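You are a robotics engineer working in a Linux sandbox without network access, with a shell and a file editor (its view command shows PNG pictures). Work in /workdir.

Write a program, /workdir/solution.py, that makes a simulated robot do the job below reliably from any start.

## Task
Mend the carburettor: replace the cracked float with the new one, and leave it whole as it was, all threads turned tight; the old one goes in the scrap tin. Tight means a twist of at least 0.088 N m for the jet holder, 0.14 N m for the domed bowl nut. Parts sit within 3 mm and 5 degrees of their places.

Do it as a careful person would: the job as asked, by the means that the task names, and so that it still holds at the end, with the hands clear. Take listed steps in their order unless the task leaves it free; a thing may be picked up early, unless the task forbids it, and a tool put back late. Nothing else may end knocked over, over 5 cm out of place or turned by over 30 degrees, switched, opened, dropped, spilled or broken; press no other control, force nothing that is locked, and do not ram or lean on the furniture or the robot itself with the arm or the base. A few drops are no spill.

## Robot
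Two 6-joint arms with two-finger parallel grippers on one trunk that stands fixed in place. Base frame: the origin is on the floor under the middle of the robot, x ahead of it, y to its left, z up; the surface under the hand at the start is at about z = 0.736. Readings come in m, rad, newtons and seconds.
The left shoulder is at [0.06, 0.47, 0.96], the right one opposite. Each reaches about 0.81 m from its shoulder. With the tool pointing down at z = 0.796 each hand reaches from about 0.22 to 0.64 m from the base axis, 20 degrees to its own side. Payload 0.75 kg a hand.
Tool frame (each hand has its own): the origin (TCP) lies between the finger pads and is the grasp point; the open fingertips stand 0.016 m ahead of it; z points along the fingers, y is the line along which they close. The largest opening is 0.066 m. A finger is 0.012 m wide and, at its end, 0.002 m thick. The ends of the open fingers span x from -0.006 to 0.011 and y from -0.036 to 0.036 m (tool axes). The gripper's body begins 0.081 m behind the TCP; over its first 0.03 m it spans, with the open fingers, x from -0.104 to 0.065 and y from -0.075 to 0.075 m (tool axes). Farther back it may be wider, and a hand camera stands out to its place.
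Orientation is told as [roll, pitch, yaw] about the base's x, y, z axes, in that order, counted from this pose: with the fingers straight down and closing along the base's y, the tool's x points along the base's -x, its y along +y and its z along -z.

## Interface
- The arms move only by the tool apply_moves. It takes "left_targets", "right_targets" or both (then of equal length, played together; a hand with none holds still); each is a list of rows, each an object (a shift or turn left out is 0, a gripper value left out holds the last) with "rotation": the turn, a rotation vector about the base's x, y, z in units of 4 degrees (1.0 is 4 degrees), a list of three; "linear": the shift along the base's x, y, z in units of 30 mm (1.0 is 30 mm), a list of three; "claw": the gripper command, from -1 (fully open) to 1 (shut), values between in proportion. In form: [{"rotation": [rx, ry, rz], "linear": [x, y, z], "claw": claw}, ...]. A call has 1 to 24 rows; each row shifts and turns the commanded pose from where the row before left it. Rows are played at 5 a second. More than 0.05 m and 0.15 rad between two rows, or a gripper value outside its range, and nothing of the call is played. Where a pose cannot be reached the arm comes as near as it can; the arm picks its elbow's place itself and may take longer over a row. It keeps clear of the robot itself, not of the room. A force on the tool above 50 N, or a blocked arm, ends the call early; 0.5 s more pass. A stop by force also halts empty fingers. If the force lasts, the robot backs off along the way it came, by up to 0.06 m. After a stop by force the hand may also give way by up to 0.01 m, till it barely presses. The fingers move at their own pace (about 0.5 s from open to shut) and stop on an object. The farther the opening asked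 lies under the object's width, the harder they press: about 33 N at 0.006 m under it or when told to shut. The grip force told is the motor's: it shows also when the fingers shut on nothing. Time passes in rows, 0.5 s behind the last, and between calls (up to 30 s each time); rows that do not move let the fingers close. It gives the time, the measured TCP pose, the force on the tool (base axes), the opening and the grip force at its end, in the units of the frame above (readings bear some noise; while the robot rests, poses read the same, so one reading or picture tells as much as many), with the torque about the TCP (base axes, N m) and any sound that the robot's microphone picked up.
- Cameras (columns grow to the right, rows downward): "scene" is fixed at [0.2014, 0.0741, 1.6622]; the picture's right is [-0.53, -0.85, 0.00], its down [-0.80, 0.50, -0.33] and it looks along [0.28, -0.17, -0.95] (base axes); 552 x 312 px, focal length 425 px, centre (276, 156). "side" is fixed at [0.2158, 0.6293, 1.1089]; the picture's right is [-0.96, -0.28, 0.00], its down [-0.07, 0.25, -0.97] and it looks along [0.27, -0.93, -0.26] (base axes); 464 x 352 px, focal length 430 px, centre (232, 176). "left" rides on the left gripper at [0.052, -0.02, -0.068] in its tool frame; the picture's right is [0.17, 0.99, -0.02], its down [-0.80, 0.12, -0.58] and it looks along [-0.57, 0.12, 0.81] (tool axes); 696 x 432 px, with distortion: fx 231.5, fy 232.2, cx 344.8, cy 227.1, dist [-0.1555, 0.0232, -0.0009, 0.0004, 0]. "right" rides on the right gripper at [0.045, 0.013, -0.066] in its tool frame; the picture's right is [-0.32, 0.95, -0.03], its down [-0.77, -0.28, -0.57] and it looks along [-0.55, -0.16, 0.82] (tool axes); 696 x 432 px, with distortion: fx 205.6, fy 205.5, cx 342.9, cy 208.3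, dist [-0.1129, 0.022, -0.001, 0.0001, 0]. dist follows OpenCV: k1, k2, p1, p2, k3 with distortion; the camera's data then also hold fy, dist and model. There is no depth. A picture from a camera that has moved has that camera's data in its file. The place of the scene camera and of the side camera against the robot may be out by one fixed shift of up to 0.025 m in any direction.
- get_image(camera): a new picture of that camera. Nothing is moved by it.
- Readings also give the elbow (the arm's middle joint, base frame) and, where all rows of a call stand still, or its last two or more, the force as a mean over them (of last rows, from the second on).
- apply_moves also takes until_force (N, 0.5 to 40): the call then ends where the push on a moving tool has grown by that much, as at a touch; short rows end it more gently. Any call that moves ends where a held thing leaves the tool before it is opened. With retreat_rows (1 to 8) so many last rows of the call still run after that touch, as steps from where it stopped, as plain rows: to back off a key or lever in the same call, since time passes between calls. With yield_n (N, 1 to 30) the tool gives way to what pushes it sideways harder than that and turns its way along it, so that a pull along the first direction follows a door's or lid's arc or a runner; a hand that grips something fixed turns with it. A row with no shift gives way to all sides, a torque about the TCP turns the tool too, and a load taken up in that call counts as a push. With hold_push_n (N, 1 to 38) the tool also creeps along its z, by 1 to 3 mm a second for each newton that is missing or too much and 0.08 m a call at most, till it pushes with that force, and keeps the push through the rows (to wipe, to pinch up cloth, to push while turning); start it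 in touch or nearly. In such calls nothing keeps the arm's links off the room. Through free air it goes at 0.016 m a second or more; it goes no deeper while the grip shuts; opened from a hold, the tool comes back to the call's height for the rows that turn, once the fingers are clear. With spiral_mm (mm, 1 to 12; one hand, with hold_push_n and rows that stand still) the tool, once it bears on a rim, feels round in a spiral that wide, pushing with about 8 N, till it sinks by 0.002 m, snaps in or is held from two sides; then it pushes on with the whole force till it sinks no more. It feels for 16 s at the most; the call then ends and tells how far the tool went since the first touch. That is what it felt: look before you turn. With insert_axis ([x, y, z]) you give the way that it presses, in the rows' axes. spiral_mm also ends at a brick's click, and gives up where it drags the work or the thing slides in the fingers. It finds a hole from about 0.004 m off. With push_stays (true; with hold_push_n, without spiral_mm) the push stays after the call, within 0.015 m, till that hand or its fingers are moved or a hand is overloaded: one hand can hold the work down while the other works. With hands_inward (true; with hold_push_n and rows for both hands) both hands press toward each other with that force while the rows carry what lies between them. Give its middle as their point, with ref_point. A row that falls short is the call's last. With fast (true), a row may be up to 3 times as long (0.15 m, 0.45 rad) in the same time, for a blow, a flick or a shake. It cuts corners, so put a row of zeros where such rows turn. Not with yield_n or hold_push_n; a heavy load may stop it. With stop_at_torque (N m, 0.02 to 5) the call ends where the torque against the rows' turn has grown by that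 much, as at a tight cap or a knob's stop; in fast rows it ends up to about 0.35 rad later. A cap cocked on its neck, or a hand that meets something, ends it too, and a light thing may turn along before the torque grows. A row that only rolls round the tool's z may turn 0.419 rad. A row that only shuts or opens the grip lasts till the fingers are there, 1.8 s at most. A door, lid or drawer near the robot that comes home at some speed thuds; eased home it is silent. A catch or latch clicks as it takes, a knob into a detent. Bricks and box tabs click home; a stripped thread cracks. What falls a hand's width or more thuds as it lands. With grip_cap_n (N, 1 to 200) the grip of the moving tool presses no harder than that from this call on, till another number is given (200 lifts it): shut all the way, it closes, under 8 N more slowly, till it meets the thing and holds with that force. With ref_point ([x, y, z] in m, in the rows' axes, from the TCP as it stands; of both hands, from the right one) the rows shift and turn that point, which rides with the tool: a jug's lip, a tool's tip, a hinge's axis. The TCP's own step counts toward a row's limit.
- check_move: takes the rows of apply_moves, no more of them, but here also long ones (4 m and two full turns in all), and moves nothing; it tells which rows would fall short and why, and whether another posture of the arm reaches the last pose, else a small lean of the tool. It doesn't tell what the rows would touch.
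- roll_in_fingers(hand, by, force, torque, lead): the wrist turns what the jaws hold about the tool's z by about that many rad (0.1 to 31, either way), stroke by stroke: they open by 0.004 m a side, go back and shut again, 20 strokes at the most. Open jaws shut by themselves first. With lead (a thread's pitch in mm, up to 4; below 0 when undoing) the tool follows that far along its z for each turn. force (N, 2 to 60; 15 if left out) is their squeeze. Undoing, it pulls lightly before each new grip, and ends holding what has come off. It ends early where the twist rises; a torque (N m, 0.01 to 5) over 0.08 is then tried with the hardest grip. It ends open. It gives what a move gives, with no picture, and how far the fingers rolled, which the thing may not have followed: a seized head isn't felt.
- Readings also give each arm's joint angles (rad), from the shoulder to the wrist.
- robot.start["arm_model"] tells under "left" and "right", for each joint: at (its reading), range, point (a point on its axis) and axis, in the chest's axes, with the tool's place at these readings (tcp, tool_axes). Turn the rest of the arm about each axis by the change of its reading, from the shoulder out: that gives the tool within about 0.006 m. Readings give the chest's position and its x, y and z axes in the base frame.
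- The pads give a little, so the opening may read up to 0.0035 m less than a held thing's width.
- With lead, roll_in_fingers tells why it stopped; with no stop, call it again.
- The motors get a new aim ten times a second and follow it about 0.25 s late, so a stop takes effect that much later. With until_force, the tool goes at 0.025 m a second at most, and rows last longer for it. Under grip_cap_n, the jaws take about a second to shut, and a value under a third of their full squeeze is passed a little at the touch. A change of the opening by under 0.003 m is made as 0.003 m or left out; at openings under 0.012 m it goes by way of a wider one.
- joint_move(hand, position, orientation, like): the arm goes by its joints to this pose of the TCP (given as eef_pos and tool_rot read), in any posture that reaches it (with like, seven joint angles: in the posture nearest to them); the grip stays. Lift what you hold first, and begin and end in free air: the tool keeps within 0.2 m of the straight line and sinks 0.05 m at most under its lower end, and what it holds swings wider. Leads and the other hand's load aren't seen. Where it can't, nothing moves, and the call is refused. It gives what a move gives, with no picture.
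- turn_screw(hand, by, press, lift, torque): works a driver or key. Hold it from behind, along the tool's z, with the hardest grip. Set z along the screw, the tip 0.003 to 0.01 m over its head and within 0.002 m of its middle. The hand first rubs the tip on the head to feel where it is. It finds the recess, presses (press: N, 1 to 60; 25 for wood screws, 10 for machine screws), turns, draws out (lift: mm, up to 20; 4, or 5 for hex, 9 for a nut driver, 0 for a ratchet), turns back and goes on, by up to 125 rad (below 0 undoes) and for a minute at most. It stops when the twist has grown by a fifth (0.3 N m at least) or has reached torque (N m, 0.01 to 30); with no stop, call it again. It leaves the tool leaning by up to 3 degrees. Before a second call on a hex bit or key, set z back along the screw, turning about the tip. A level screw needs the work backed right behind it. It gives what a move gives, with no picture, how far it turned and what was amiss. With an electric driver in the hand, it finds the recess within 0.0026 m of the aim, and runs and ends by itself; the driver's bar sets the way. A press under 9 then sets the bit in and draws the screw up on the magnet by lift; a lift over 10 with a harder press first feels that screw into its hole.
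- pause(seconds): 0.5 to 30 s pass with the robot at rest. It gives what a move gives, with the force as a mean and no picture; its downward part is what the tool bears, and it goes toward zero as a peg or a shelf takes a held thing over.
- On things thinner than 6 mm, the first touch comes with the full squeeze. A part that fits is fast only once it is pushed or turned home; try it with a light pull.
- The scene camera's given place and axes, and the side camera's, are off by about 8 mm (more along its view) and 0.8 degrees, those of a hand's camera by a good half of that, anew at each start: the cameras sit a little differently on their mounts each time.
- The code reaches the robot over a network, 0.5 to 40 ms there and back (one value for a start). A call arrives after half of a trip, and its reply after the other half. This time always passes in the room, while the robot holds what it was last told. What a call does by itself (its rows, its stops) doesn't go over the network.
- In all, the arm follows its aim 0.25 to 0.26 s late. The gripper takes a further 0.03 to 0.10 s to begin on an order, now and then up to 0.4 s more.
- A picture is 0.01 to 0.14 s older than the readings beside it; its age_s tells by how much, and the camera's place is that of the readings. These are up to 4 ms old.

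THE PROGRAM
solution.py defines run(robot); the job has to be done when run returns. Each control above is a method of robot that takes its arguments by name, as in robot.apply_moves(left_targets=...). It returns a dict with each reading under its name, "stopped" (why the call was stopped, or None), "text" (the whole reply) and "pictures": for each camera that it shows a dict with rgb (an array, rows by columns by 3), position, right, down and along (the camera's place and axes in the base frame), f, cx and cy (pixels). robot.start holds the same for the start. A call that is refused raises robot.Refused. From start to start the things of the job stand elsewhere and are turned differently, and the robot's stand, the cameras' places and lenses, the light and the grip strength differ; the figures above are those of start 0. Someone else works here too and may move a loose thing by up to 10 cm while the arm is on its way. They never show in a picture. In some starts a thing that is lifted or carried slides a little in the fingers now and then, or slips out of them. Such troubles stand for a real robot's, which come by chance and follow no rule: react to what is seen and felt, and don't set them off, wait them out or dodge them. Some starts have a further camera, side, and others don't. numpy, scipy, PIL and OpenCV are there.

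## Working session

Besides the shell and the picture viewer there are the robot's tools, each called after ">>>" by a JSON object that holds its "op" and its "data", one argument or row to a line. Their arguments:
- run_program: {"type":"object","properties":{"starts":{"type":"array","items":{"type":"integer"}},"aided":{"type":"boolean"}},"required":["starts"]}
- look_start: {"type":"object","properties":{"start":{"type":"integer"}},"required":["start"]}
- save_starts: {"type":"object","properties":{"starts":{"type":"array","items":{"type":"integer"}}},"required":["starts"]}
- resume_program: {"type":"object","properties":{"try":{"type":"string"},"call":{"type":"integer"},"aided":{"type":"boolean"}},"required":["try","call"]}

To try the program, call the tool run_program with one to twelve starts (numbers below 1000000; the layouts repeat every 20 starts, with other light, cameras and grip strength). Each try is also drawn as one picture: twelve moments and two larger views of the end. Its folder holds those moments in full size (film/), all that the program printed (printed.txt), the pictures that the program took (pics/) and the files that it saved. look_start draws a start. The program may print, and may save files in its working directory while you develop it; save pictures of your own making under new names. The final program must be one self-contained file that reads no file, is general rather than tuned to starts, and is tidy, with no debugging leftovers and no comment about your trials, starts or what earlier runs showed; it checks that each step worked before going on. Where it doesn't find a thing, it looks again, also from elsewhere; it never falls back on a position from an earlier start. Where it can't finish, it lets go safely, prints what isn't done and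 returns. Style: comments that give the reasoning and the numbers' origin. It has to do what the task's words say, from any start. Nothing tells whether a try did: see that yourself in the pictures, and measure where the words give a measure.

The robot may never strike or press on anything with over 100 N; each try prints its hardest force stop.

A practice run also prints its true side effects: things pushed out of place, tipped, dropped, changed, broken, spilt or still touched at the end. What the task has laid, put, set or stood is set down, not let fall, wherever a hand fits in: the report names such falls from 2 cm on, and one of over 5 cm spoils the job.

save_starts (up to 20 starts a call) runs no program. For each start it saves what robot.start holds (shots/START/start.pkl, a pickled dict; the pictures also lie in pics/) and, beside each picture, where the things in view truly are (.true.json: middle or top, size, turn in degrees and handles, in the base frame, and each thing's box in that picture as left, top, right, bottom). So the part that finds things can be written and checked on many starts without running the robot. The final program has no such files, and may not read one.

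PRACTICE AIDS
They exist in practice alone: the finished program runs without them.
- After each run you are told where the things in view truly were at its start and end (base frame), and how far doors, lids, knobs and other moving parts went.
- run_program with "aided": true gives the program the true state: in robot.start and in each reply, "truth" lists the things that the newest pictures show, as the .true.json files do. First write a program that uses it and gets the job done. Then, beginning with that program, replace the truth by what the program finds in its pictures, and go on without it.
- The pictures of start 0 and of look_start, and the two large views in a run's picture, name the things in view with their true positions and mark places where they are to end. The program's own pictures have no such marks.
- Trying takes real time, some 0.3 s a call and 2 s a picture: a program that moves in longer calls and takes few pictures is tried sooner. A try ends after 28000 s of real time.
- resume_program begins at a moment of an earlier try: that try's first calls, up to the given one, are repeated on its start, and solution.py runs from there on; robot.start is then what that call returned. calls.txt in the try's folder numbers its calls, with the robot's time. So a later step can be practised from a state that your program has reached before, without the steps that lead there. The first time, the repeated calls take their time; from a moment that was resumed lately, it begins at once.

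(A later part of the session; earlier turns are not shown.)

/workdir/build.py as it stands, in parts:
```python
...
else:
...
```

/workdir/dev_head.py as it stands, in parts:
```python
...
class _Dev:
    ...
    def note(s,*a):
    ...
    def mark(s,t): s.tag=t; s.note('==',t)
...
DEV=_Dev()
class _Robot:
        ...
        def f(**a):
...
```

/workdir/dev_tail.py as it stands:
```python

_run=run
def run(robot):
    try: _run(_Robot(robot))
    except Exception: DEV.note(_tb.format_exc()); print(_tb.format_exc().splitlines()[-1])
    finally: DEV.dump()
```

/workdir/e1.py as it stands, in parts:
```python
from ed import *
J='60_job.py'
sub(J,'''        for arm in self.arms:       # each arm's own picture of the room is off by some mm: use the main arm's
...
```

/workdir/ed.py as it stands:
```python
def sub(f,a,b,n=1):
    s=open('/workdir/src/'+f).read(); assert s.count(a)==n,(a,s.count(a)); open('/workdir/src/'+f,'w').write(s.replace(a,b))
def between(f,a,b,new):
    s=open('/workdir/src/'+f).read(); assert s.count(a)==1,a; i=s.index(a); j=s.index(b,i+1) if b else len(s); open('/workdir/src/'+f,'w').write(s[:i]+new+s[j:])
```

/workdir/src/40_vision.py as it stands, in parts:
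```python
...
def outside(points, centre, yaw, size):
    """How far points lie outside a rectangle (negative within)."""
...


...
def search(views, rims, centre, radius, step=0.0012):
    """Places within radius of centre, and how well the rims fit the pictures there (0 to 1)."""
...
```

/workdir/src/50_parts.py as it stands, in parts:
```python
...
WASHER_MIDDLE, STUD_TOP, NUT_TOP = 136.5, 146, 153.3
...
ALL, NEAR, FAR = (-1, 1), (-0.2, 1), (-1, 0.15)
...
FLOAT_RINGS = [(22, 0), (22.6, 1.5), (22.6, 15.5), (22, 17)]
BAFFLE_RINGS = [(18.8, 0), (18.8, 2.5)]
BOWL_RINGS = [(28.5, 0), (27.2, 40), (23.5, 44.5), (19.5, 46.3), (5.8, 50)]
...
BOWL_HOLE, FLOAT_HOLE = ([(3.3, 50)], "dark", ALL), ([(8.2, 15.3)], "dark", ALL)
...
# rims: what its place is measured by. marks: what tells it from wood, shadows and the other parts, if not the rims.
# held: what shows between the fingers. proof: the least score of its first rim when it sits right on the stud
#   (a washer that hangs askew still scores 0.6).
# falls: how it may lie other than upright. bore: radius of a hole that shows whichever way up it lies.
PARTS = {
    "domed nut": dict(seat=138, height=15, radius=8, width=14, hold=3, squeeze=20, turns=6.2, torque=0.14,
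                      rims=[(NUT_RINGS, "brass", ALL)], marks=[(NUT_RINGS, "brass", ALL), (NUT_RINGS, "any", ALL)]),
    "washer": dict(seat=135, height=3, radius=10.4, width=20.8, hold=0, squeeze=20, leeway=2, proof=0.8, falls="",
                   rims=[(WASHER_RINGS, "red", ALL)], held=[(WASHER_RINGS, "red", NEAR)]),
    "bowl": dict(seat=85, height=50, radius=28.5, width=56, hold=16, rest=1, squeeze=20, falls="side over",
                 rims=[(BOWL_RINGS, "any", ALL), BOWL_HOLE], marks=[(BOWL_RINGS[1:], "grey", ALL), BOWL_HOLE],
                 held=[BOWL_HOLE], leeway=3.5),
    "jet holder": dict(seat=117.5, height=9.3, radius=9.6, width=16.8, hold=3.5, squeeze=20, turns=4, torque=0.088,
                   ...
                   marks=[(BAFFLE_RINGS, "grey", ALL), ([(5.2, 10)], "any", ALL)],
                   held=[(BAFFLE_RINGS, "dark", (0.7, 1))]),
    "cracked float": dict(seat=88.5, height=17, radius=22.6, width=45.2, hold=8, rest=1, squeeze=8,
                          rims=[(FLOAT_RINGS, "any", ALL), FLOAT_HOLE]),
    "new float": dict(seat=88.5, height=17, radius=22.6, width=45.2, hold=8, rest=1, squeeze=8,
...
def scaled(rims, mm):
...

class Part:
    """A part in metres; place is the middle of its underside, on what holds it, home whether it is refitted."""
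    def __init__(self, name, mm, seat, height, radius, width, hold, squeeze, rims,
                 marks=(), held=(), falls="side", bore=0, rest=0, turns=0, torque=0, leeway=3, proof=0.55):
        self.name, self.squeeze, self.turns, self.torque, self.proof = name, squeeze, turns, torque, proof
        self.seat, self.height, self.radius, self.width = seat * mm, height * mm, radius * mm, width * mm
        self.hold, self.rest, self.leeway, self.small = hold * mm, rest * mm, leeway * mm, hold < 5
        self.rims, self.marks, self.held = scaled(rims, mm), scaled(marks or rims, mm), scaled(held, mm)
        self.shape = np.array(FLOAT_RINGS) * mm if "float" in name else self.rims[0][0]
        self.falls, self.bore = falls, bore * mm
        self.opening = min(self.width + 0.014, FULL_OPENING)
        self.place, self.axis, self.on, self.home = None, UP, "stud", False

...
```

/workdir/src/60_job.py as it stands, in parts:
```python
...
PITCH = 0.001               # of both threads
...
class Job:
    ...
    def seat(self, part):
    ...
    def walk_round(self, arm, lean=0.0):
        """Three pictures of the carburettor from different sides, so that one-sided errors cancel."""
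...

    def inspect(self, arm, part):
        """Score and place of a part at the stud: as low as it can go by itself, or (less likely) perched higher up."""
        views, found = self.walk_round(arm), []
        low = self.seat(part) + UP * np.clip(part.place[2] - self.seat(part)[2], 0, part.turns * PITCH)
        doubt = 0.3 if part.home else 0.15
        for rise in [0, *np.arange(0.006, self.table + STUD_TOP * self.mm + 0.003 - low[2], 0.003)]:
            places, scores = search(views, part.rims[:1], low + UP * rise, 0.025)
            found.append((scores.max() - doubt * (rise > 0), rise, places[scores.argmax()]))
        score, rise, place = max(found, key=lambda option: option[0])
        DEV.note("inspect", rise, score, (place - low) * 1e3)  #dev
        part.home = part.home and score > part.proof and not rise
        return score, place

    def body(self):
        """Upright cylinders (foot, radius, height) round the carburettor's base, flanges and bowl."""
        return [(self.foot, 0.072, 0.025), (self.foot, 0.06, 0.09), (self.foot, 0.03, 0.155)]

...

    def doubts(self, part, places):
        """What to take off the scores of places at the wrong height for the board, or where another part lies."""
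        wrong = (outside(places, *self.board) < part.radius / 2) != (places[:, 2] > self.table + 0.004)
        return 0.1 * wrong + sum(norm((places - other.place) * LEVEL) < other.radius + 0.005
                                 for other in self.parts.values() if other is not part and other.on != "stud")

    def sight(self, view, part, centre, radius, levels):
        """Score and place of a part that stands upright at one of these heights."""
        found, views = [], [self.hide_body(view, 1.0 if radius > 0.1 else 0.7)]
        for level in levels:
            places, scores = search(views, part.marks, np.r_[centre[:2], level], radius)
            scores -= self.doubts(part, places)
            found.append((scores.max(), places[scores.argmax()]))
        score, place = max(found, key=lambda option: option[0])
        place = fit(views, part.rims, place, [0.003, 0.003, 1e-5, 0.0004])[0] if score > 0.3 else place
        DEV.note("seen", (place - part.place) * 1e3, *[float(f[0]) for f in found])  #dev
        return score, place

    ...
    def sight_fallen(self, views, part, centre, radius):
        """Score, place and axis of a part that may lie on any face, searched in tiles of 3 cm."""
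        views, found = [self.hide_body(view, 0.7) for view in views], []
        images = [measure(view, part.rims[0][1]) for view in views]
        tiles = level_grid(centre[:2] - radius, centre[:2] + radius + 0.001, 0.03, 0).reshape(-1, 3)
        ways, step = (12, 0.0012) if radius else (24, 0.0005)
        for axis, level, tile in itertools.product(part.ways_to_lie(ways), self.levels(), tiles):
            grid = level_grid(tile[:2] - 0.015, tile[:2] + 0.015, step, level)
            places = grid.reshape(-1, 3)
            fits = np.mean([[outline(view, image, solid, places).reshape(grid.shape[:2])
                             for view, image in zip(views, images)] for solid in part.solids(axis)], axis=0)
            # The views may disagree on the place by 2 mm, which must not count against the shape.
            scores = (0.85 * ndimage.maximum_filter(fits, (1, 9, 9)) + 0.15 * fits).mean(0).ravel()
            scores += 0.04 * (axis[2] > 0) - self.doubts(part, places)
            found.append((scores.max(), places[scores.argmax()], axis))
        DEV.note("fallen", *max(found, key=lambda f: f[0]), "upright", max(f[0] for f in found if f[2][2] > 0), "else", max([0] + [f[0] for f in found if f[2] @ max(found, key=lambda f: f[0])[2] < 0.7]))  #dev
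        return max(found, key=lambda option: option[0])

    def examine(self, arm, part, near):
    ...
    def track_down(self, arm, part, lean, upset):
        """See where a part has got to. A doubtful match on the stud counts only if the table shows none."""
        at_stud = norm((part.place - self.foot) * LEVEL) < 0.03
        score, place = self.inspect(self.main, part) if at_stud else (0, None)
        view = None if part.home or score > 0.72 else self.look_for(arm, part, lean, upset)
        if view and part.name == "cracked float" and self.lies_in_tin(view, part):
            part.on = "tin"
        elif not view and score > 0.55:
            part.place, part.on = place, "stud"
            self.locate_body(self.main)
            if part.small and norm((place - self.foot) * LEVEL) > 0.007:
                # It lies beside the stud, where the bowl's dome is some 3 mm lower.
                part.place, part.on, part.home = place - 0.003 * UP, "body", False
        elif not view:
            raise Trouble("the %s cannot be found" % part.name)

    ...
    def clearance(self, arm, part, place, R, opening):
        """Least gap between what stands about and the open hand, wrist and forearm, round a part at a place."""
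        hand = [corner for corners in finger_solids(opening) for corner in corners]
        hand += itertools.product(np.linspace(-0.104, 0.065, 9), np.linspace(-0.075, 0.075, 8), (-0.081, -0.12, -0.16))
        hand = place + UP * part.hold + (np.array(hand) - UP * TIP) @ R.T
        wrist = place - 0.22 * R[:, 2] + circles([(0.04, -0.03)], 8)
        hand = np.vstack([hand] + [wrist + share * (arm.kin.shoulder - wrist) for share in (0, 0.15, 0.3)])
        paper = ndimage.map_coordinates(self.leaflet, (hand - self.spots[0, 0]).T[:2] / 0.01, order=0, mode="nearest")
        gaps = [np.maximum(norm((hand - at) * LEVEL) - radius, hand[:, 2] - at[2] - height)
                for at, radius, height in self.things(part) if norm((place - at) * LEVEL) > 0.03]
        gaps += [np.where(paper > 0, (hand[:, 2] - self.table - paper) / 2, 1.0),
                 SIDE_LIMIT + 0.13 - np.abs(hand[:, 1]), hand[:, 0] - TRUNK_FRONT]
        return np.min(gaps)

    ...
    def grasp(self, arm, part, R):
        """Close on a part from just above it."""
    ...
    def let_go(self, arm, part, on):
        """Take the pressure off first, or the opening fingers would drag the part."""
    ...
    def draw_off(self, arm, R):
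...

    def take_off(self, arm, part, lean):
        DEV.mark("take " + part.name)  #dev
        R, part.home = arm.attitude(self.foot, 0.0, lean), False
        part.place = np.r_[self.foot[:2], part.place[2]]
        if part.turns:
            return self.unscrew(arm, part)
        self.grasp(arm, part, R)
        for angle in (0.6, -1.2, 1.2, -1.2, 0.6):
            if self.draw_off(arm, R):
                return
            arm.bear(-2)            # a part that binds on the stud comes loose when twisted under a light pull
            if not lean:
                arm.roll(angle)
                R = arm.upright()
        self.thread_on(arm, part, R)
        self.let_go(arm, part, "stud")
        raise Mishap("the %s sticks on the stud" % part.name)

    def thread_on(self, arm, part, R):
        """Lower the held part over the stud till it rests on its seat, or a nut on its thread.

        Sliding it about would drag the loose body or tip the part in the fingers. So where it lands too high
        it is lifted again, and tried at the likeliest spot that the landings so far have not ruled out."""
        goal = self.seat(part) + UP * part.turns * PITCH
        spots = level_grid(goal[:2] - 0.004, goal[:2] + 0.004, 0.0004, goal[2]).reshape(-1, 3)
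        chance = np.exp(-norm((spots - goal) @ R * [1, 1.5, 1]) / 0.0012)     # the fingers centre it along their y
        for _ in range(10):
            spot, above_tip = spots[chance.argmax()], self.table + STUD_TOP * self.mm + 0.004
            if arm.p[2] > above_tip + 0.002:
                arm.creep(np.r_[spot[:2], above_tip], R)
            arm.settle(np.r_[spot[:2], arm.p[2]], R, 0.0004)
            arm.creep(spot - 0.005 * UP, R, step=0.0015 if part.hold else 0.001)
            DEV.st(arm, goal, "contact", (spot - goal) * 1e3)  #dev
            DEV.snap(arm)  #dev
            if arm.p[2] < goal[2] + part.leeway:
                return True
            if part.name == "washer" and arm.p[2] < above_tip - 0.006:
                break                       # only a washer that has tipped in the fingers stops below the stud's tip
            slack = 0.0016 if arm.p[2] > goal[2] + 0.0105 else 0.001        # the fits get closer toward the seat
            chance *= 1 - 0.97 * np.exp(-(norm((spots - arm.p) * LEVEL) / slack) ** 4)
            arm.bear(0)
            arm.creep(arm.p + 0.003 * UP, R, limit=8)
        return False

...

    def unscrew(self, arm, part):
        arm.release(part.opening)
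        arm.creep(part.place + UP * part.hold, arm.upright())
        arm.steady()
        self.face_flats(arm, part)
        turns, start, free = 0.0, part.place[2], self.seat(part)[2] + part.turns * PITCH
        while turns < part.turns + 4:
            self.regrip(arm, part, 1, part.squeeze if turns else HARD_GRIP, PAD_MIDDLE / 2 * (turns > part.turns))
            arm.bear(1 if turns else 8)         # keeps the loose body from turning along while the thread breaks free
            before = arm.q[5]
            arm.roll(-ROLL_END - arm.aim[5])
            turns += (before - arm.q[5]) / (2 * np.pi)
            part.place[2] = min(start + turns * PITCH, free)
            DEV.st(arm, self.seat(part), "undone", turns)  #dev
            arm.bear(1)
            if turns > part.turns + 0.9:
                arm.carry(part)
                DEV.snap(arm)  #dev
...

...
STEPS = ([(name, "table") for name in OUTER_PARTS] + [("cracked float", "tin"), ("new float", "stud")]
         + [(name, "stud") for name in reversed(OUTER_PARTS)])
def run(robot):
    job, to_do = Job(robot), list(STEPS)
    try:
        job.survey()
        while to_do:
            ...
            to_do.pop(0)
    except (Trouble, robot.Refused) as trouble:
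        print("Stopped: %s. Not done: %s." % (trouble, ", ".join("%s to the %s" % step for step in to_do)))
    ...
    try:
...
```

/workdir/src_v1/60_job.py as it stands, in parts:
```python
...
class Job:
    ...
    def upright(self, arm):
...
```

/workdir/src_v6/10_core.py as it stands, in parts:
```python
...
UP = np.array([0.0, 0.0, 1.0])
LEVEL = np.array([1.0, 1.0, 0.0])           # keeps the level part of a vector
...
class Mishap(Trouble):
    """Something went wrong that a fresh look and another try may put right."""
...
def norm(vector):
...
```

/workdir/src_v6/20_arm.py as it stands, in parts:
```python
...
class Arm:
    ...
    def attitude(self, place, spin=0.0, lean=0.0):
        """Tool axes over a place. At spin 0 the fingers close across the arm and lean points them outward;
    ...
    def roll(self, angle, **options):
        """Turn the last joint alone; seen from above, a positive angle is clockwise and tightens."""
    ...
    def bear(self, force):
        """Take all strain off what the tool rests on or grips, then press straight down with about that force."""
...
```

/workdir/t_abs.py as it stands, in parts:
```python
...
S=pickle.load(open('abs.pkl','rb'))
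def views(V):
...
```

```bash
cd /workdir && cp -r src src_v7 && cat t_abs.py mk_abs.py && python3 - <<'E'
from ed import *
sub('50_parts.py','''# held: what shows between the fingers. proof: the least score of its first rim when it sits right on the stud
#   (a washer that hangs askew still scores 0.6).
''','''# held: what shows between the fingers. fitted: what shows it on the stud, if not its first rim.
# proof: the score that this has to reach, midway between the scores with the part there and without it
#   (or, for the washer, with it hanging askew).
''')
sub('50_parts.py','held=[BOWL_HOLE], leeway=3.5),','held=[BOWL_HOLE], fitted=[(BOWL_RINGS, "any", (-1, 0))], leeway=3.5),')
sub('50_parts.py','held=[(BAFFLE_RINGS, "dark", (0.7, 1))]),','held=[(BAFFLE_RINGS, "dark", (0.7, 1))], proof=0.55),')
sub('50_parts.py','rims=[(FLOAT_RINGS, "any", ALL), FLOAT_HOLE]),','rims=[(FLOAT_RINGS, "any", ALL), FLOAT_HOLE], proof=0.82),')
sub('50_parts.py','''                 marks=(), held=(), falls="side", bore=0, rest=0, turns=0, torque=0, leeway=3, proof=0.55):''',
'''                 marks=(), held=(), fitted=(), falls="side", bore=0, rest=0, turns=0, torque=0, leeway=3, proof=0.6):''')
sub('50_parts.py','''        self.shape = np''','''        self.fitted = scaled(fitted or rims[:1], mm)
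        self.shape = np''')
E
```

```text
from off import *
S=pickle.load(open('abs.pkl','rb'))
def views(V):
    V=[mkview(v) for v in V]
    for v in V: v.rgb=cv2.imdecode(v.png,1); v.hidden=cv2.imdecode(v.hid,0)>0
    return V
C={'baffle':((4,8),(5,7),{'any':[(BAFFLE_RINGS,'any',ALL)],'grey':[(BAFFLE_RINGS,'grey',ALL)],'greyN':[(BAFFLE_RINGS,'grey',NEAR)],'darkN':[(BAFFLE_RINGS,'dark',NEAR)],'anyN':[(BAFFLE_RINGS,'any',(.3,1))],'rims':PARTS['baffle']['rims'],'marks':PARTS['baffle']['marks']}),
'bowl':((2,10),(3,9),{'any':[(BOWL_RINGS,'any',ALL)],'rims':PARTS['bowl']['rims'],'marks':PARTS['bowl']['marks'],'far':[(BOWL_RINGS,'any',(-1,0))]}),
'cracked float':((5,),(6,),{'any':[(FLOAT_RINGS,'any',ALL)],'rims':PARTS['cracked float']['rims']}),
'new float':((7,),(6,),{'first':PARTS['new float']['rims'][:1],'rims':PARTS['new float']['rims']})}
if __name__=='__main__':
    res={};ims=[];lab=[]
    for run,n,foot,mm,V in S:
        V=views(V)
        if run in('033_start303','033_start311','032_start307') and n in (4,5,7,8,9,10): ims+=[crop(V[2],foot+UP*.115*mm,190,1.5)]; lab.append(n)
        for name,(yes,no,opts) in C.items():
            if n not in yes+no: continue
            for k,r in opts.items():
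                res.setdefault((name,k,n,n in yes),[]).append(search(V,scaled(r,mm),foot+UP*PARTS[name]['seat']*mm,.004)[1].max())
    for k,v in sorted(res.items()): print(k,len(v),np.sort(v)[:4] if k[3] else np.sort(v)[::-1][:4])
    mont(ims,6,'pics/a.png',labels=lab)
from t_s import *
import os
S=[]
for run in [os.path.basename(r) for r in sorted(glob.glob('runs/03[23]_*')+glob.glob('runs/029_*'))]:
    try: d=pickle.load(open('runs/%s/log.pkl'%run,'rb'))
    except Exception: continue
    L=open('runs/%s/notes.txt'%run).read().splitlines(); cp={int(l.split()[2]):int(l.split()[0]) for l in L if ' CP ' in l}
    for n,c in cp.items():
        J=d['data']['cp%d'%n]['job']
        c=next(int(l.split()[0]) for l in L if ' route ' in l and int(l.split()[0])>=c); V=[v for v in d['views'] if v['call']<=c][-3:]
        S.append((run,n,J['foot'],J['mm'],V))
pickle.dump(S,open('abs.pkl','wb')); print(len(S))
```

```bash
cd /workdir && python3 build.py dev && cat off.py | head -40 && cat > t_abs3.py <<'E'
from t_abs import *
from multiprocessing import Pool
C={'domed nut':((0,),(1,11)),'washer':((1,11),(2,10)),'bowl':((2,10),(3,9)),'jet holder':((3,9),(4,8)),'baffle':((4,8),(5,7)),'cracked float':((5,),(6,)),'new float':((7,),(6,))}
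def one(i):
    run,n,foot,mm,V=S[i]; V=views(V); out=[]
    for name,(yes,no) in C.items():
        if n not in yes+no: continue
        part=Part(name,mm,**PARTS[name]); low=foot+UP*(part.seat+(part.turns*PITCH if n in no else 0)); f=[]
        for rise in [0,*np.arange(0.006,foot[2]+STUD_TOP*mm+.003-low[2],.003)]:
            pl,sc=search(V,part.fitted,low+UP*rise,.025); f.append((sc.max()-.15*(rise>0),rise,norm((pl[sc.argmax()]-foot)*LEVEL)))
        out.append(((name,n,n in yes),max(f)))
    return out
if __name__=='__main__':
    res={}
    for o in Pool(3).map(one,range(len(S))):
        for k,v in o: res.setdefault(k,[]).append(v)
    for k,v in sorted(res.items()):
        v=np.array(sorted(v,reverse=not k[2])); print(k,len(v),v[:5,0].round(2),'rise',(v[:5,1]*1e3).round(),'off',(v[:5,2]*1e3).round(),'risen',(v[:,1]>0).sum())
E
time python3 t_abs3.py
```

```text
1818 lines
import glob,pickle,sys,time,types
src=''.join(open(f).read() for f in sorted(glob.glob('/workdir/src/*.py')))
class _D:
    def __getattr__(s,k): return lambda *a,**k:None
DEV=_D()
exec(compile(src,'SRC','exec'))
from ut import *
np.set_printoptions(suppress=True,linewidth=200,precision=2)
def mkview(d):
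    v=View.__new__(View); v.__dict__.update(d); return v
def truth(t): return {o['name']:o for o in t if 'centre' in o}
def load(run):
    d=pickle.load(open(glob.glob('/workdir/runs/%s*/log.pkl'%run)[0] if '/' not in run else run,'rb'))
    V=[mkview(v) for v in d['views']]
    for v in V: v.rgb=cv2.imdecode(v.png,1); v.hidden=cv2.imdecode(v.hid,0)>0 if hasattr(v,'hid') else np.zeros(v.rgb.shape[:2],bool)
    d['views']=V; return d
def crop(v,p,n=120,S=3):
    c=v.project(p); return cv2.resize(cv2.getRectSubPix(v.rgb,(n,n),tuple(map(float,np.clip(c,0,[695,431])))),None,fx=S,fy=S,interpolation=cv2.INTER_CUBIC)
('baffle', 4, True) 28 [0.92 0.93 0.94 0.94 0.95] rise [0. 0. 0. 0. 0.] off [0. 0. 1. 0. 0.] risen 0
('baffle', 5, False) 28 [0.76 0.74 0.73 0.71 0.7 ] rise [0. 0. 0. 0. 0.] off [ 0. 15.  9. 11. 10.] risen 0
('baffle', 7, False) 28 [0.68 0.67 0.66 0.66 0.64] rise [0. 0. 0. 0. 0.] off [14. 11. 13. 15. 16.] risen 0
('baffle', 8, True) 26 [0.66 0.7  0.72 0.74 0.74] rise [0. 0. 0. 0. 0.] off [0. 1. 1. 1. 0.] risen 0
('bowl', 2, True) 28 [0.65 0.7  0.71 0.71 0.77] rise [0. 0. 0. 0. 0.] off [1. 1. 0. 0. 2.] risen 0
('bowl', 3, False) 28 [0.49 0.48 0.48 0.47 0.47] rise [0. 0. 0. 0. 0.] off [22. 18. 14. 10.  5.] risen 1
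('bowl', 9, False) 25 [0.55 0.53 0.5  0.49 0.47] rise [ 0. 21.  0.  0.  0.] off [ 4. 25.  4. 10. 20.] risen 1
('bowl', 10, True) 22 [0.73 0.73 0.74 0.78 0.84] rise [0. 0. 0. 0. 0.] off [1. 1. 1. 1. 0.] risen 0
('cracked float', 5, True) 28 [0.92 0.95 0.96 0.96 0.96] rise [0. 0. 0. 0. 0.] off [1. 1. 0. 0. 0.] risen 0
('cracked float', 6, False) 28 [0.71 0.69 0.68 0.68 0.67] rise [0. 0. 0. 0. 0.] off [1. 3. 1. 2. 1.] risen 0
('domed nut', 0, True) 29 [0.7  0.76 0.77 0.78 0.78] rise [0. 0. 0. 0. 0.] off [1. 0. 1. 0. 2.] risen 0
('domed nut', 1, False) 29 [0.44 0.43 0.41 0.39 0.39] rise [0. 0. 0. 0. 0.] off [3. 4. 4. 3. 4.] risen 0
('domed nut', 11, False) 21 [0.5  0.42 0.42 0.41 0.4 ] rise [0. 0. 0. 0. 0.] off [3. 3. 4. 4. 4.] risen 0
('jet holder', 3, True) 28 [0.72 0.73 0.8  0.8  0.83] rise [0. 0. 0. 0. 0.] off [0. 0. 0. 0. 0.] risen 0
('jet holder', 4, False) 28 [0.37 0.37 0.35 0.34 0.33] rise [0. 0. 0. 0. 0.] off [3. 5. 2. 4. 4.] risen 0
('jet holder', 8, False) 26 [0.37 0.34 0.34 0.34 0.33] rise [0. 0. 0. 0. 0.] off [4. 4. 4. 3. 5.] risen 0
('jet holder', 9, True) 25 [0.73 0.75 0.83 0.85 0.85] rise [0. 0. 0. 0. 0.] off [1. 0. 1. 0. 1.] risen 0
('new float', 6, False) 28 [0.45 0.39 0.39 0.39 0.38] rise [0. 0. 0. 0. 0.] off [2. 4. 2. 2. 4.] risen 0
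('new float', 7, True) 28 [0.79 0.81 0.82 0.82 0.82] rise [0. 0. 0. 0. 0.] off [1. 0. 5. 1. 0.] risen 0
('washer', 1, True) 29 [0.99 0.99 0.99 1.   1.  ] rise [0. 0. 0. 0. 0.] off [0. 1. 1. 1. 1.] risen 0
('washer', 2, False) 28 [0.15 0.14 0.14 0.13 0.12] rise [0. 0. 0. 0. 0.] off [7. 6. 7. 6. 6.] risen 0
('washer', 10, False) 22 [0.15 0.14 0.13 0.12 0.12] rise [0. 0. 0. 0. 0.] off [6. 7. 7. 7. 6.] risen 0
('washer', 11, True) 21 [0.98 1.   1.   1.   1.  ] rise [0. 0. 0. 0. 0.] off [1. 0. 0. 0. 0.] risen 0
real	2m59.617s
user	4m26.372s
sys	1m25.507s
```

```bash
cd /workdir && cat moved.py | head -40; ls runs | tail -40; cat runs/032_start307/printed.txt | head; ls runs/032_start307; grep -h "has been moved" runs/03[0-3]*/notes.txt runs/029*/notes.txt | head -30; grep -h " tin " runs/03[23]*/notes.txt | grep -v "in tin" | awk '{print}' | head -60
```

```text
from off import *
for r in sys.argv[1:]:
  for f in sorted(glob.glob('runs/%s*/log.pkl'%r)):
    d=pickle.load(open(f,'rb')); last={}; p=None
    for i,c in enumerate(d['calls']):
        if 'p' in c: p=c['p']
        for n,o in truth(c['reply'].get('truth',[])).items():
            x=np.array(o['centre']); key=c['tag'].split()[-1]
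            if n in last and norm(x-last[n][0])>.008 and not any(k in n.replace('bowl nut','nut').replace('float bowl','bowl') for k in (key,last[n][2].split()[-1])): print(f[5:20],n,last[n][1:],'->',i,c['tag'],last[n][0]*1e3,x*1e3,'hand',p*1e3)
            last[n]=(x,i,c['tag'])
028_start102
029_start200
029_start201
029_start203
029_start205
029_start208
029_start209
029_start211
029_start214
029_start215
029_start216
029_start217
029_start218
030_start201
031_start200
031_start201
031_start217
031_start218
032_start209
032_start215
032_start300
032_start302
032_start304
032_start306
032_start307
032_start310
032_start312
032_start313
032_start318
032_start319
033_start209
033_start301
033_start303
033_start305
033_start306
033_start308
033_start311
033_start313
033_start317
033_start319
calls.txt
film
film.png
log.pkl
notes.txt
pics
printed.txt
solution.py
1088 MISHAP the washer has been moved [ 470.3  -369.38  761.53]
 845 MISHAP the washer has been moved [ 420.83 -249.21  760.52]
 963 MISHAP the washer has been moved [409.2  448.55 769.59]
1130 MISHAP the washer has been moved [437.13 266.18 752.94]
1432 MISHAP the baffle has been moved [270.45   2.28 768.94]
2225 MISHAP the bowl has been moved [431.77 379.46 800.33]
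2169 MISHAP the washer has been moved [ 439.37 -377.77  764.41]
1591 MISHAP the baffle has been moved [ 404.13 -349.34  771.43]
2130 MISHAP the baffle has been moved [ 350.1  -267.99  776.16]
2605 MISHAP the bowl has been moved [ 421.99 -447.87  811.35]
3518 MISHAP the washer has been moved [301.75 188.3  766.25]
1699 MISHAP the new float has been moved [ 375.5  -183.77  771.92]
2702 MISHAP the domed nut has been moved [ 479.62 -440.33  765.46]
2117 MISHAP the bowl has been moved [392.45 489.74 800.99]
2103 MISHAP the bowl has been moved [480.18 409.66 813.22]
1543 MISHAP the jet holder has been moved [ 360.31 -330.12  772.89]
1617 MISHAP the jet holder has been moved [ 358.93 -329.03  772.17]
1695 MISHAP the jet holder has been moved [ 358.32 -329.13  772.37]
1767 MISHAP the jet holder has been moved [ 358.49 -331.43  772.16]
1843 MISHAP the jet holder has been moved [ 359.27 -329.85  773.08]
1916 MISHAP the jet holder has been moved [ 358.24 -329.67  773.08]
1989 MISHAP the jet holder has been moved [ 360.   -330.35  773.29]
2070 MISHAP the jet holder has been moved [ 357.12 -330.37  771.45]
2145 MISHAP the jet holder has been moved [ 358.27 -329.21  771.57]
2219 MISHAP the jet holder has been moved [ 358.95 -329.48  772.87]
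2295 MISHAP the jet holder has been moved [ 359.81 -329.83  773.18]
2368 MISHAP the jet holder has been moved [ 357.93 -329.55  773.46]
<run_path>.Trouble: the jet holder has been moved
 181 tin 0.9241 [401.4  -28.43 750.09]
1166 tin 0.7765 [2. 2. 0.]
  73 tin 0.9104 [472.67  64.15 745.45]
1215 tin 0.8768 [2. 0. 0.]
  70 tin 0.9283 [481.34  63.38 757.51]
1210 tin 0.7817 [0. 2. 0.]
  69 tin 0.8978 [380.71  50.23 765.35]
1090 tin 0.9039 [-2.  2.  0.]
  81 tin 0.893 [468.13  82.1  738.81]
1355 tin 0.6981 [ 0. -2.  0.]
  73 tin 0.8781 [454.19  40.84 746.88]
1151 tin 0.8728 [ 2. -2.  0.]
  74 tin 0.7639 [412.81  61.93 746.92]
1307 tin 0.4907 [ 6. -6.  0.]
  73 tin 0.9314 [522.58  58.66 732.81]
1172 tin 0.7754 [-2.  2.  0.]
  74 tin 0.889 [430.88  65.59 740.43]
  74 tin 0.8971 [458.8  112.55 735.8 ]
1320 tin 0.7723 [2. 0. 0.]
  70 tin 0.8538 [373.34 205.69 737.75]
1297 tin 0.6617 [2. 2. 0.]
  95 tin 0.8923 [383.78  71.29 743.01]
1627 tin 0.1333 [ 2. -6.  0.]
1633 tin 0.3364 [ 0. -2.  0.]
1639 tin 0.2984 [ 2. -6.  0.]
1645 tin 0.05149 [-102.  -72.    0.]
1651 tin 0.04891 [-2. 40.  0.]
1657 tin 0.4634 [ 0. -4.  0.]
  73 tin 0.8025 [350.25  85.35 749.43]
1351 tin 0.6892 [ 4. -4.  0.]
  77 tin 0.873 [449.59 178.84 747.03]
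1455 tin 0.8088 [-2.  2.  0.]
  70 tin 0.8975 [455.   136.54 733.17]
1606 tin 0.8881 [ 0. -2.  0.]
  71 tin 0.8978 [473.87  69.39 736.61]
1456 tin 0.7979 [ 0. -2.  0.]
  69 tin 0.8376 [337.22 283.22 749.12]
1066 tin 0.6908 [-2. -2.  0.]
  73 tin 0.8802 [474.71  39.92 748.13]
1164 tin 0.8863 [-2.  2.  0.]
```

```bash
cd /workdir && time python3 moved.py 028 029 032 2>&1 | tail -30; grep -H "has been moved" runs/03[0-3]*/notes.txt runs/029*/notes.txt | cut -c1-90 | head -18
```

```text
Traceback (most recent call last):
  File "/workdir/moved.py", line 8, in <module>
    x=np.array(o['centre']); key=c['tag'].split()[-1]
                                 ~~~~~~~~~~~~~~~~^^^^
IndexError: list index out of range
runs/031_start200/notes.txt:1088 MISHAP the washer has been moved [ 470.3  -369.38  761.53
runs/031_start201/notes.txt: 845 MISHAP the washer has been moved [ 420.83 -249.21  760.52
runs/031_start217/notes.txt: 963 MISHAP the washer has been moved [409.2  448.55 769.59]
runs/031_start218/notes.txt:1130 MISHAP the washer has been moved [437.13 266.18 752.94]
runs/032_start215/notes.txt:1432 MISHAP the baffle has been moved [270.45   2.28 768.94]
runs/032_start307/notes.txt:2225 MISHAP the bowl has been moved [431.77 379.46 800.33]
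runs/032_start310/notes.txt:2169 MISHAP the washer has been moved [ 439.37 -377.77  764.41
runs/032_start312/notes.txt:1591 MISHAP the baffle has been moved [ 404.13 -349.34  771.43
runs/033_start305/notes.txt:2130 MISHAP the baffle has been moved [ 350.1  -267.99  776.16
runs/033_start306/notes.txt:2605 MISHAP the bowl has been moved [ 421.99 -447.87  811.35]
runs/033_start308/notes.txt:3518 MISHAP the washer has been moved [301.75 188.3  766.25]
runs/033_start311/notes.txt:1699 MISHAP the new float has been moved [ 375.5  -183.77  771
runs/029_start201/notes.txt:2702 MISHAP the domed nut has been moved [ 479.62 -440.33  765
runs/029_start203/notes.txt:2117 MISHAP the bowl has been moved [392.45 489.74 800.99]
runs/029_start208/notes.txt:2103 MISHAP the bowl has been moved [480.18 409.66 813.22]
runs/029_start209/notes.txt:1543 MISHAP the jet holder has been moved [ 360.31 -330.12  77
runs/029_start209/notes.txt:1617 MISHAP the jet holder has been moved [ 358.93 -329.03  77
runs/029_start209/notes.txt:1695 MISHAP the jet holder has been moved [ 358.32 -329.13  77
real	0m0.610s
user	0m0.649s
sys	0m0.116s
```

```bash
cd /workdir && python3 - <<'E'
from ed import *
between('60_job.py','    def inspect(self, arm, part):','    def body(self):','''    def proof(self, part):
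        """The score that shows a part to be on the stud. The old float's rim alone scores up to 0.76 as a baffle."""
        return 0.84 if part.name == "baffle" and self.parts["cracked float"].on == "stud" else part.proof

    def inspect(self, arm, part):
        """Score and place of a part at the stud: as low as it can go by itself, or (less likely) perched higher up.
        Only the nuts and the washer are small enough to lie beside the stud."""
        views, found = self.walk_round(arm), []
        low = self.seat(part) + UP * np.clip(part.place[2] - self.seat(part)[2], 0, part.turns * PITCH)
        doubt = 0.3 if part.home else 0.15
        for rise in [0, *np.arange(0.006, self.table + STUD_TOP * self.mm + 0.003 - low[2], 0.003)]:
            places, scores = search(views, part.fitted, low + UP * rise, 0.025 if part.radius < 0.015 else 0.006)
            found.append((scores.max() - doubt * (rise > 0), rise, places[scores.argmax()]))
        score, rise, place = max(found, key=lambda option: option[0])
        DEV.note("inspect", rise, score, (place - low) * 1e3)  #dev
        part.home = part.home and score > self.proof(part) and not rise
        return score, place

''')
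sub('60_job.py','view = None if part.home or score > 0.72 else','view = None if score > self.proof(part) else')
sub('60_job.py','elif not view and score > 0.55:','elif not view and score > 0.52:')
between('60_job.py','    def doubts(self, part, places):','    def sight(self','''    def paper(self, places):
        """How high the leaflet stands over these places."""
        return ndimage.map_coordinates(self.leaflet, (places - self.spots[0, 0]).T[:2] / 0.01, order=0, mode="nearest")

    def doubts(self, part, places):
        """What to take off the scores of unlikely places: at the wrong height for the board, among the leaflet's
        drawings or the tin's edges, or where another part lies."""
        wrong = (outside(places, *self.board) < part.radius / 2) != (places[:, 2] > self.table + 0.004)
        busy = (self.paper(places) > 0) | ((norm(places - self.tin) < 0.075) & (part.name != "cracked float"))
        return 0.1 * wrong + 0.25 * busy + sum(norm((places - other.place) * LEVEL) < other.radius + 0.005
                                               for other in self.parts.values() if other is not part and other.on != "stud")

''')
sub('60_job.py','''        paper = ndimage.map_coordinates(self.leaflet, (hand - self.spots[0, 0]).T[:2] / 0.01, order=0, mode="nearest")
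''','''        paper = self.paper(hand)
''')
between('60_job.py','    def take_off(self, arm, part, lean):','    def thread_on','''    def take_off(self, arm, part, lean):
        DEV.mark("take " + part.name)  #dev
        R, part.home = arm.attitude(self.foot, 0.0, lean), False
        part.place = np.r_[self.foot[:2], part.place[2]]
        if part.turns and part.place[2] < self.seat(part)[2] + (part.turns - 0.5) * PITCH:
            return self.unscrew(arm, part)
        self.grasp(arm, part, R)
        for angle in (0.6, -1.2, 1.2, -1.2, 0.6):
            if self.draw_off(arm, R):
                return
            if part.turns:          # it only seemed to lie loose on its thread
                arm.bear(0)
                return self.unscrew(arm, part)
            arm.bear(-2)            # a part that binds on the stud comes loose when twisted under a light pull
            if not lean:
                arm.roll(angle)
                R = arm.upright()
        self.thread_on(arm, part, R)
        self.let_go(arm, part, "stud")
        raise Mishap("the %s sticks on the stud" % part.name)

''')
E
grep -h "DROP\|MISHAP\|inspect\|END" runs/033_start30[138]/notes.txt | cut -c1-110 | head -120
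```

```text
 843 DROP take jet holder [  0.13  -0.   150.96]
 846 MISHAP the jet holder slipped out of the fingers [430.82 -54.69 889.73]
 864 inspect 0 0.9536 [0.2 0.2 0. ]
1474 DROP put new float [ -1.3   -0.56 161.  ]
1477 MISHAP the new float slipped out of the fingers [431.41 -55.59 899.32]
1502 inspect 0 0.8446 [0.2 0.2 0. ]
1849 inspect 0 0.8449 [-1.   0.2  0. ]
1921 DROP put baffle [ -0.19   0.19 156.1 ]
1924 MISHAP the baffle slipped out of the fingers [432.11 -54.63 894.39]
1946 inspect 0 0.8725 [0.2 0.2 0. ]
2241 inspect 0 0.8837 [0.2 0.2 0. ]
2318 DROP put jet holder [ -0.04   0.23 155.44]
2321 MISHAP the jet holder slipped out of the fingers [430.51 -56.14 890.39]
2343 inspect 0 0.9335 [0.2 0.2 0. ]
2401 MISHAP the right arm was stopped on its way [425.18 -50.82 861.93]
2428 inspect 0 0.9355 [ 2.6 -5.8  0. ]
2995 inspect 0 0.8525 [ 0.2 -1.   0. ]
3126 DROP put bowl [  0.68   0.88 155.14]
3129 MISHAP the bowl slipped out of the fingers [429.51 -63.77 905.37]
3159 inspect 0 0.8295 [0.2 1.4 0. ]
3610 inspect 0 0.8512 [0.2 1.4 0. ]
3717 inspect 0 1 [0.2 0.2 0. ]
3790 DROP put domed nut [  0.57   1.03 154.19]
3906 MISHAP the domed nut slipped out of the fingers [426.87 -66.99 895.09]
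3931 inspect 0 0.7639 [-1.   0.2  0. ]
4588 inspect 0 0.8538 [-1.  -2.2  0. ]
4591 END 0
 664 MISHAP the bowl slipped out of the fingers [325.77  31.22 937.47]
 693 inspect 0 0.8284 [ 0.2 -1.   0. ]
1448 DROP put new float [ -0.14  -2.6  151.34]
1451 MISHAP the new float slipped out of the fingers [325.16  31.35 895.48]
1479 inspect 0 0.8883 [0.2 0.2 0. ]
1832 inspect 0 0.8578 [-1. -1.  0.]
1893 DROP put baffle [  0.25   0.92 163.28]
1896 MISHAP the baffle slipped out of the fingers [326.55  31.36 904.9 ]
1922 inspect 0 0.6154 [-1.   0.2  0. ]
1984 END 5
 371 DROP take domed nut [ -0.67   0.24 146.26]
 374 MISHAP the domed nut slipped out of the fingers [380.4   16.09 897.16]
 394 inspect 0 0.2346 [5.  1.4 0. ]
 662 DROP take washer [  0.05  -0.36 144.27]
 665 MISHAP the washer slipped out of the fingers [381.26  12.64 892.39]
 686 inspect 0 1 [ 0.2 -1.   0. ]
1760 inspect 0 0.9006 [0.2 0.2 0. ]
1832 MISHAP the fingers did not get round the baffle [343.76 255.86 751.04]
1937 DROP put baffle [ -1.83   0.28 152.35]
1940 MISHAP the baffle slipped out of the fingers [381.3   14.68 904.88]
1962 inspect 0 0.7888 [0.2 0.2 0. ]
2244 inspect 0 0.8095 [0.2 0.2 0. ]
2621 inspect 0 0.8939 [0.2 0.2 0. ]
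2745 DROP put bowl [  0.6   -0.37 150.4 ]
2748 MISHAP the bowl slipped out of the fingers [383.33  14.95 910.2 ]
2775 inspect 0 0.8411 [ 0.2 -1.   0. ]
3318 inspect 0 0.8181 [-1.   0.2  0. ]
3367 DROP put washer [ -0.09  -0.21 158.45]
3370 MISHAP the washer slipped out of the fingers [380.54  15.97 903.22]
3396 inspect 0 1 [0.2 0.2 0. ]
3518 MISHAP the washer has been moved [301.75 188.3  766.25]
3674 inspect 0 1 [-1.   0.2  0. ]
3763 DROP put domed nut [ -0.26   0.04 183.29]
3766 MISHAP the domed nut slipped out of the fingers [380.19  17.54 935.57]
3789 inspect 0 0.9742 [0.2 0.2 0. ]
3832 MISHAP the left arm was stopped on its way [387.98  26.55 889.98]
3864 inspect 0 0.9498 [-1. -1.  0.]
3975 MISHAP the fingers missed the domed nut [374.62  15.32 891.03]
3996 inspect 0 0.2614 [9.8 1.4 0. ]
4090 END 1
```

```bash
cd /workdir && grep -n "def proof\|def paper\|seemed to lie" src/60_job.py && python3 - <<'E'
from ed import *
between('60_job.py','    def doubts(self, part, places):','    def sight(self','''    def doubts(self, part, places):
        """What to take off the scores of places at the wrong height for the board, or where another part lies."""
        wrong = (outside(places, *self.board) < part.radius / 2) != (places[:, 2] > self.table + 0.004)
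        return 0.1 * wrong + sum(norm((places - other.place) * LEVEL) < other.radius + 0.005
                                 for other in self.parts.values() if other is not part and other.on != "stud")

''')
sub('60_job.py','''            scores += 0.04 * (axis[2] > 0) - self.doubts(part, places)
''','''            scores += 0.04 * (axis[2] > 0) - self.doubts(part, places)
            if radius:      # a wide search would find some outline or other in the leaflet's drawings and the tin
                by_tin = (norm(places - self.tin) < 0.075) & (part.name != "cracked float")
                scores -= 0.25 * (by_tin | (self.paper(places) > 0))
''')
sub('60_job.py','''    job, to_do = Job(robot), list(STEPS)
    try:''','''    job, to_do = Job(robot), list(STEPS)
    failures = Trouble, robot.Refused, ValueError, cv2.error        # the last two: a picture with nothing in it
    try:''')
sub('60_job.py','except (Trouble, robot.Refused) as trouble:','except failures as trouble:',2)
E
grep -n "" runs/033_start301/notes.txt | sed -n '/2343 inspect/,/2428 inspect/p' | cut -c1-220; grep -n "" runs/033_start308/notes.txt | sed -n '/3789 inspect/,/3996 inspect/p' | cut -c1-220
```

```text
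201:    def proof(self, part):
244:    def paper(self, places):
632:            if part.turns:          # it only seemed to lie loose on its thread
296:2343 inspect 0 0.9335 [0.2 0.2 0. ]
297:2343 body [-0.04  0.03 -0.42] 0.9644
298:2343 body [-0.   -0.   -0.32] 0.9644
299:2343 route right 0 0
300:2343 == take jet holder
301:2388 flats [19.1 17.5 17.5] 5.364e-16
302:2394 nut at [ 0.19  0.14 -0.83] 0.8601
303:2398 regrip [0.3 0.8 1.6] w16.1 F2 
304:2400 STOP stopped in row 9 (right hand): the held thing left the tool; the commanded pose is now the measured one
305:2401 MISHAP the right arm was stopped on its way [425.18 -50.82 861.93]
306:2402      T ttor body [436, -58, 806] y-80 t0
307:2403 released [-0.3 0.0 0.1] w31.1 F-1 
308:2428 inspect 0 0.9355 [ 2.6 -5.8  0. ]
440:3789 inspect 0 0.9742 [0.2 0.2 0. ]
441:3789 body [-0.23  0.29  0.53] 0.9902
442:3789 body [0.01 0.02 0.56] 0.9865
443:3789 route left 0 0
444:3789 == take domed nut
445:3818 flats [13.9 13.2 14.9] -0.2787
446:3824 nut at [ 0.22 -0.04 -0.28] 0.9848
447:3829 regrip [0.2 -0.1 -0.4] w12.7 F3 
448:3831 STOP stopped in row 12 (left hand): the held thing left the tool; the commanded pose is now the measured one
449:3832 MISHAP the left arm was stopped on its way [387.98  26.55 889.98]
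450:3833      T ttor body [370, 11, 818] y-82 t0  bowl nut [370, 11, 896] y49 t0
451:3834 released [0.6 0.3 0.4] w28.1 F-0 
452:3864 inspect 0 0.9498 [-1. -1.  0.]
453:3864 body [-1.27 -2.16  0.69] 0.9818
454:3864 body [-0.02  0.01  0.68] 0.9707
455:3864 route left 0 0
456:3864 == take domed nut
457:3892 flats [15.1 13.2 14.9] -0.1585
458:3898 nut at [ 0.36  0.97 -0.65] 0.9987
459:3917 regrip [0.7 -0.3 0.7] w12.7 F4 
460:3920 undone 0.849 [-0.1 -0.6 9.8] w12.7 F1 
461:3926 nut at [-0.17 -0.25  0.62] 0.9934
462:3931 regrip [0.8 -0.6 0.5] w13.0 F8 
463:3935 undone 1.683 [0.5 -1.1 10.7] w13.0 F-0 
464:3941 nut at [ 0.12 -0.34 -0.05] 0.9971
465:3944 regrip [0.3 -0.1 1.0] w13.0 F4 
466:3949 undone 2.516 [1.9 -1.8 12.8] w13.0 F2 
467:3956 nut at [-5.05 -0.36 -4.46] 0.4622
468:3975 regrip [-0.7 0.4 -1.2] w0.0 F-0 
469:3975 MISHAP the fingers missed the domed nut [374.62  15.32 891.03]
470:3976      T ttor body [370, 11, 818] y-82 t0  bowl nut [409, 4, 771] y-127 t0
471:3977 released [0.0 0.0 0.0] w28.1 F-1 
472:3996 inspect 0 0.2614 [9.8 1.4 0. ]
```

```bash
cd /workdir && python3 - <<'E'
from ed import *
sub('60_job.py','''                arm.bear(0)
                return self.unscrew(arm, part)
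''','''                arm.bear(0)
                return self.unscrew(arm, part, part.turns + 0.2)
''')
sub('60_job.py','''    def unscrew(self, arm, part):
''','''    def unscrew(self, arm, part, turns=0.0):
        """Undo a nut that is already so many turns out, and lift it off once it has had a turn more than it needs."""
''')
sub('60_job.py','turns, start, free = 0.0, part.place[2],','start, free = part.place[2],')
E
python3 build.py dev && cat dev_head.py dev_tail.py
```

```text
1835 lines
import pickle as _pk, traceback as _tb, time as _time, base64 as _b64, zlib as _zl
class _Dev:
    def __init__(s): s.calls=[]; s.views=[]; s.notes=[]; s.data={}; s.tag=''
    def __getattr__(s,k): return lambda *a,**k:None
    def note(s,*a):
        import numpy as np
        with np.printoptions(suppress=True,precision=2,linewidth=200):
            s.notes.append('%4d '%len(s.calls)+' '.join(('%.4g'%x if isinstance(x,float) else str(x)) for x in a))
    def view(s,v,arm): v.call=len(s.calls); v.tag=s.tag; v.side=arm.side; v.p=arm.tcp; v.pt=arm.p; v.Rt=arm.R; v.width=arm.width; v.load=arm.load and arm.load.name; s.views.append(s.pack(v))
    def snap(s,arm):
        if 'truth' not in s.data['start']: return
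        arm.look(); T=[o for o in s.calls[-1]['reply'].get('truth',[]) if 'centre' in o]; key=s.tag.split()[-1]
        s.note('     T',*['%s %s y%.0f t%s'%(o['name'][-9:],[round(x*1e3) for x in o['centre']],o['yaw'],o.get('tilt')) for o in T if o['name'].endswith('body') or key in o['name'].replace('bowl nut','nut').replace('float bowl','bowl')])
    def st(s,a,c,*x):
        f1=lambda v,k=1,n=1:'['+' '.join('%.*f'%(n,x*k) for x in v)+']'
        s.note(*x,f1(a.p-c,1e3),'w%.1f'%(a.width*1e3),'F%.0f'%a.force[2],a.reply.get('sound',''))
    def checkpoint(s,job,n):
        def flat(o): return {k:v for k,v in o.__dict__.items() if k not in('robot','kin','reply','load','arms','parts','main','working','last_round')}
        s.keep('cp%d'%n,_pk.loads(_pk.dumps(dict(n=n,job=flat(job),arms=[(flat(a),a.kin.origin) for a in job.arms],parts={k:flat(p) for k,p in job.parts.items()},main=job.arms.index(job.main),working=job.arms.index(job.working)))))
        s.note('CP',n)
    def mark(s,t): s.tag=t; s.note('==',t)
    def keep(s,k,v): s.data[k]=v
    def took(s,arm):
        if s.calls and hasattr(arm,"aim"): s.calls[-1].update(side=arm.side,p=arm.p,R=arm.R,q=arm.q,w=arm.width,g=arm.squeeze,f=arm.force,m=arm.moment,lead=arm.kin.pose(arm.aim)[0]-arm.kin.pose(arm.motors)[0],lag=arm.aim-arm.motors)
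    def pack(s,v):
        import cv2
        return {**{k:x for k,x in v.__dict__.items() if k not in('rgb','hidden')},'hid':cv2.imencode('.png',v.hidden.astype('uint8'))[1],'png':cv2.imencode('.jpg',v.rgb,[cv2.IMWRITE_JPEG_QUALITY,96,cv2.IMWRITE_JPEG_SAMPLING_FACTOR,cv2.IMWRITE_JPEG_SAMPLING_FACTOR_444])[1]}
    def recal(s,views):
        for v in views:
            for i,x in enumerate(s.views):
                if x['call']==v.call: s.views[i]=s.pack(v)
    def dump(s):
        import resource; s.note('RSS',resource.getrusage(0).ru_maxrss//1000,'cpu',_time.process_time()); V=s.views
        _pk.dump(dict(calls=s.calls,views=V,data=s.data),open('log.pkl','wb')); open('notes.txt','w').write('\n'.join(s.notes)+'\n')
DEV=_Dev()
class _Robot:
    def __init__(s,r): s._r=r; s.start=r.start; s.Refused=r.Refused; DEV.keep('start',dict(r.start))
    def __getattr__(s,k):
        def f(**a):
            r=getattr(s._r,k)(**a)
            DEV.calls.append(dict(name=k,tag=DEV.tag,args={x:(len(y) if x.endswith('targets') else y) for x,y in a.items()},reply={x:y for x,y in r.items() if x!='pictures'}))
            return r
        return f

_run=run
def run(robot):
    try: _run(_Robot(robot))
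    except Exception: DEV.note(_tb.format_exc()); print(_tb.format_exc().splitlines()[-1])
    finally: DEV.dump()
```

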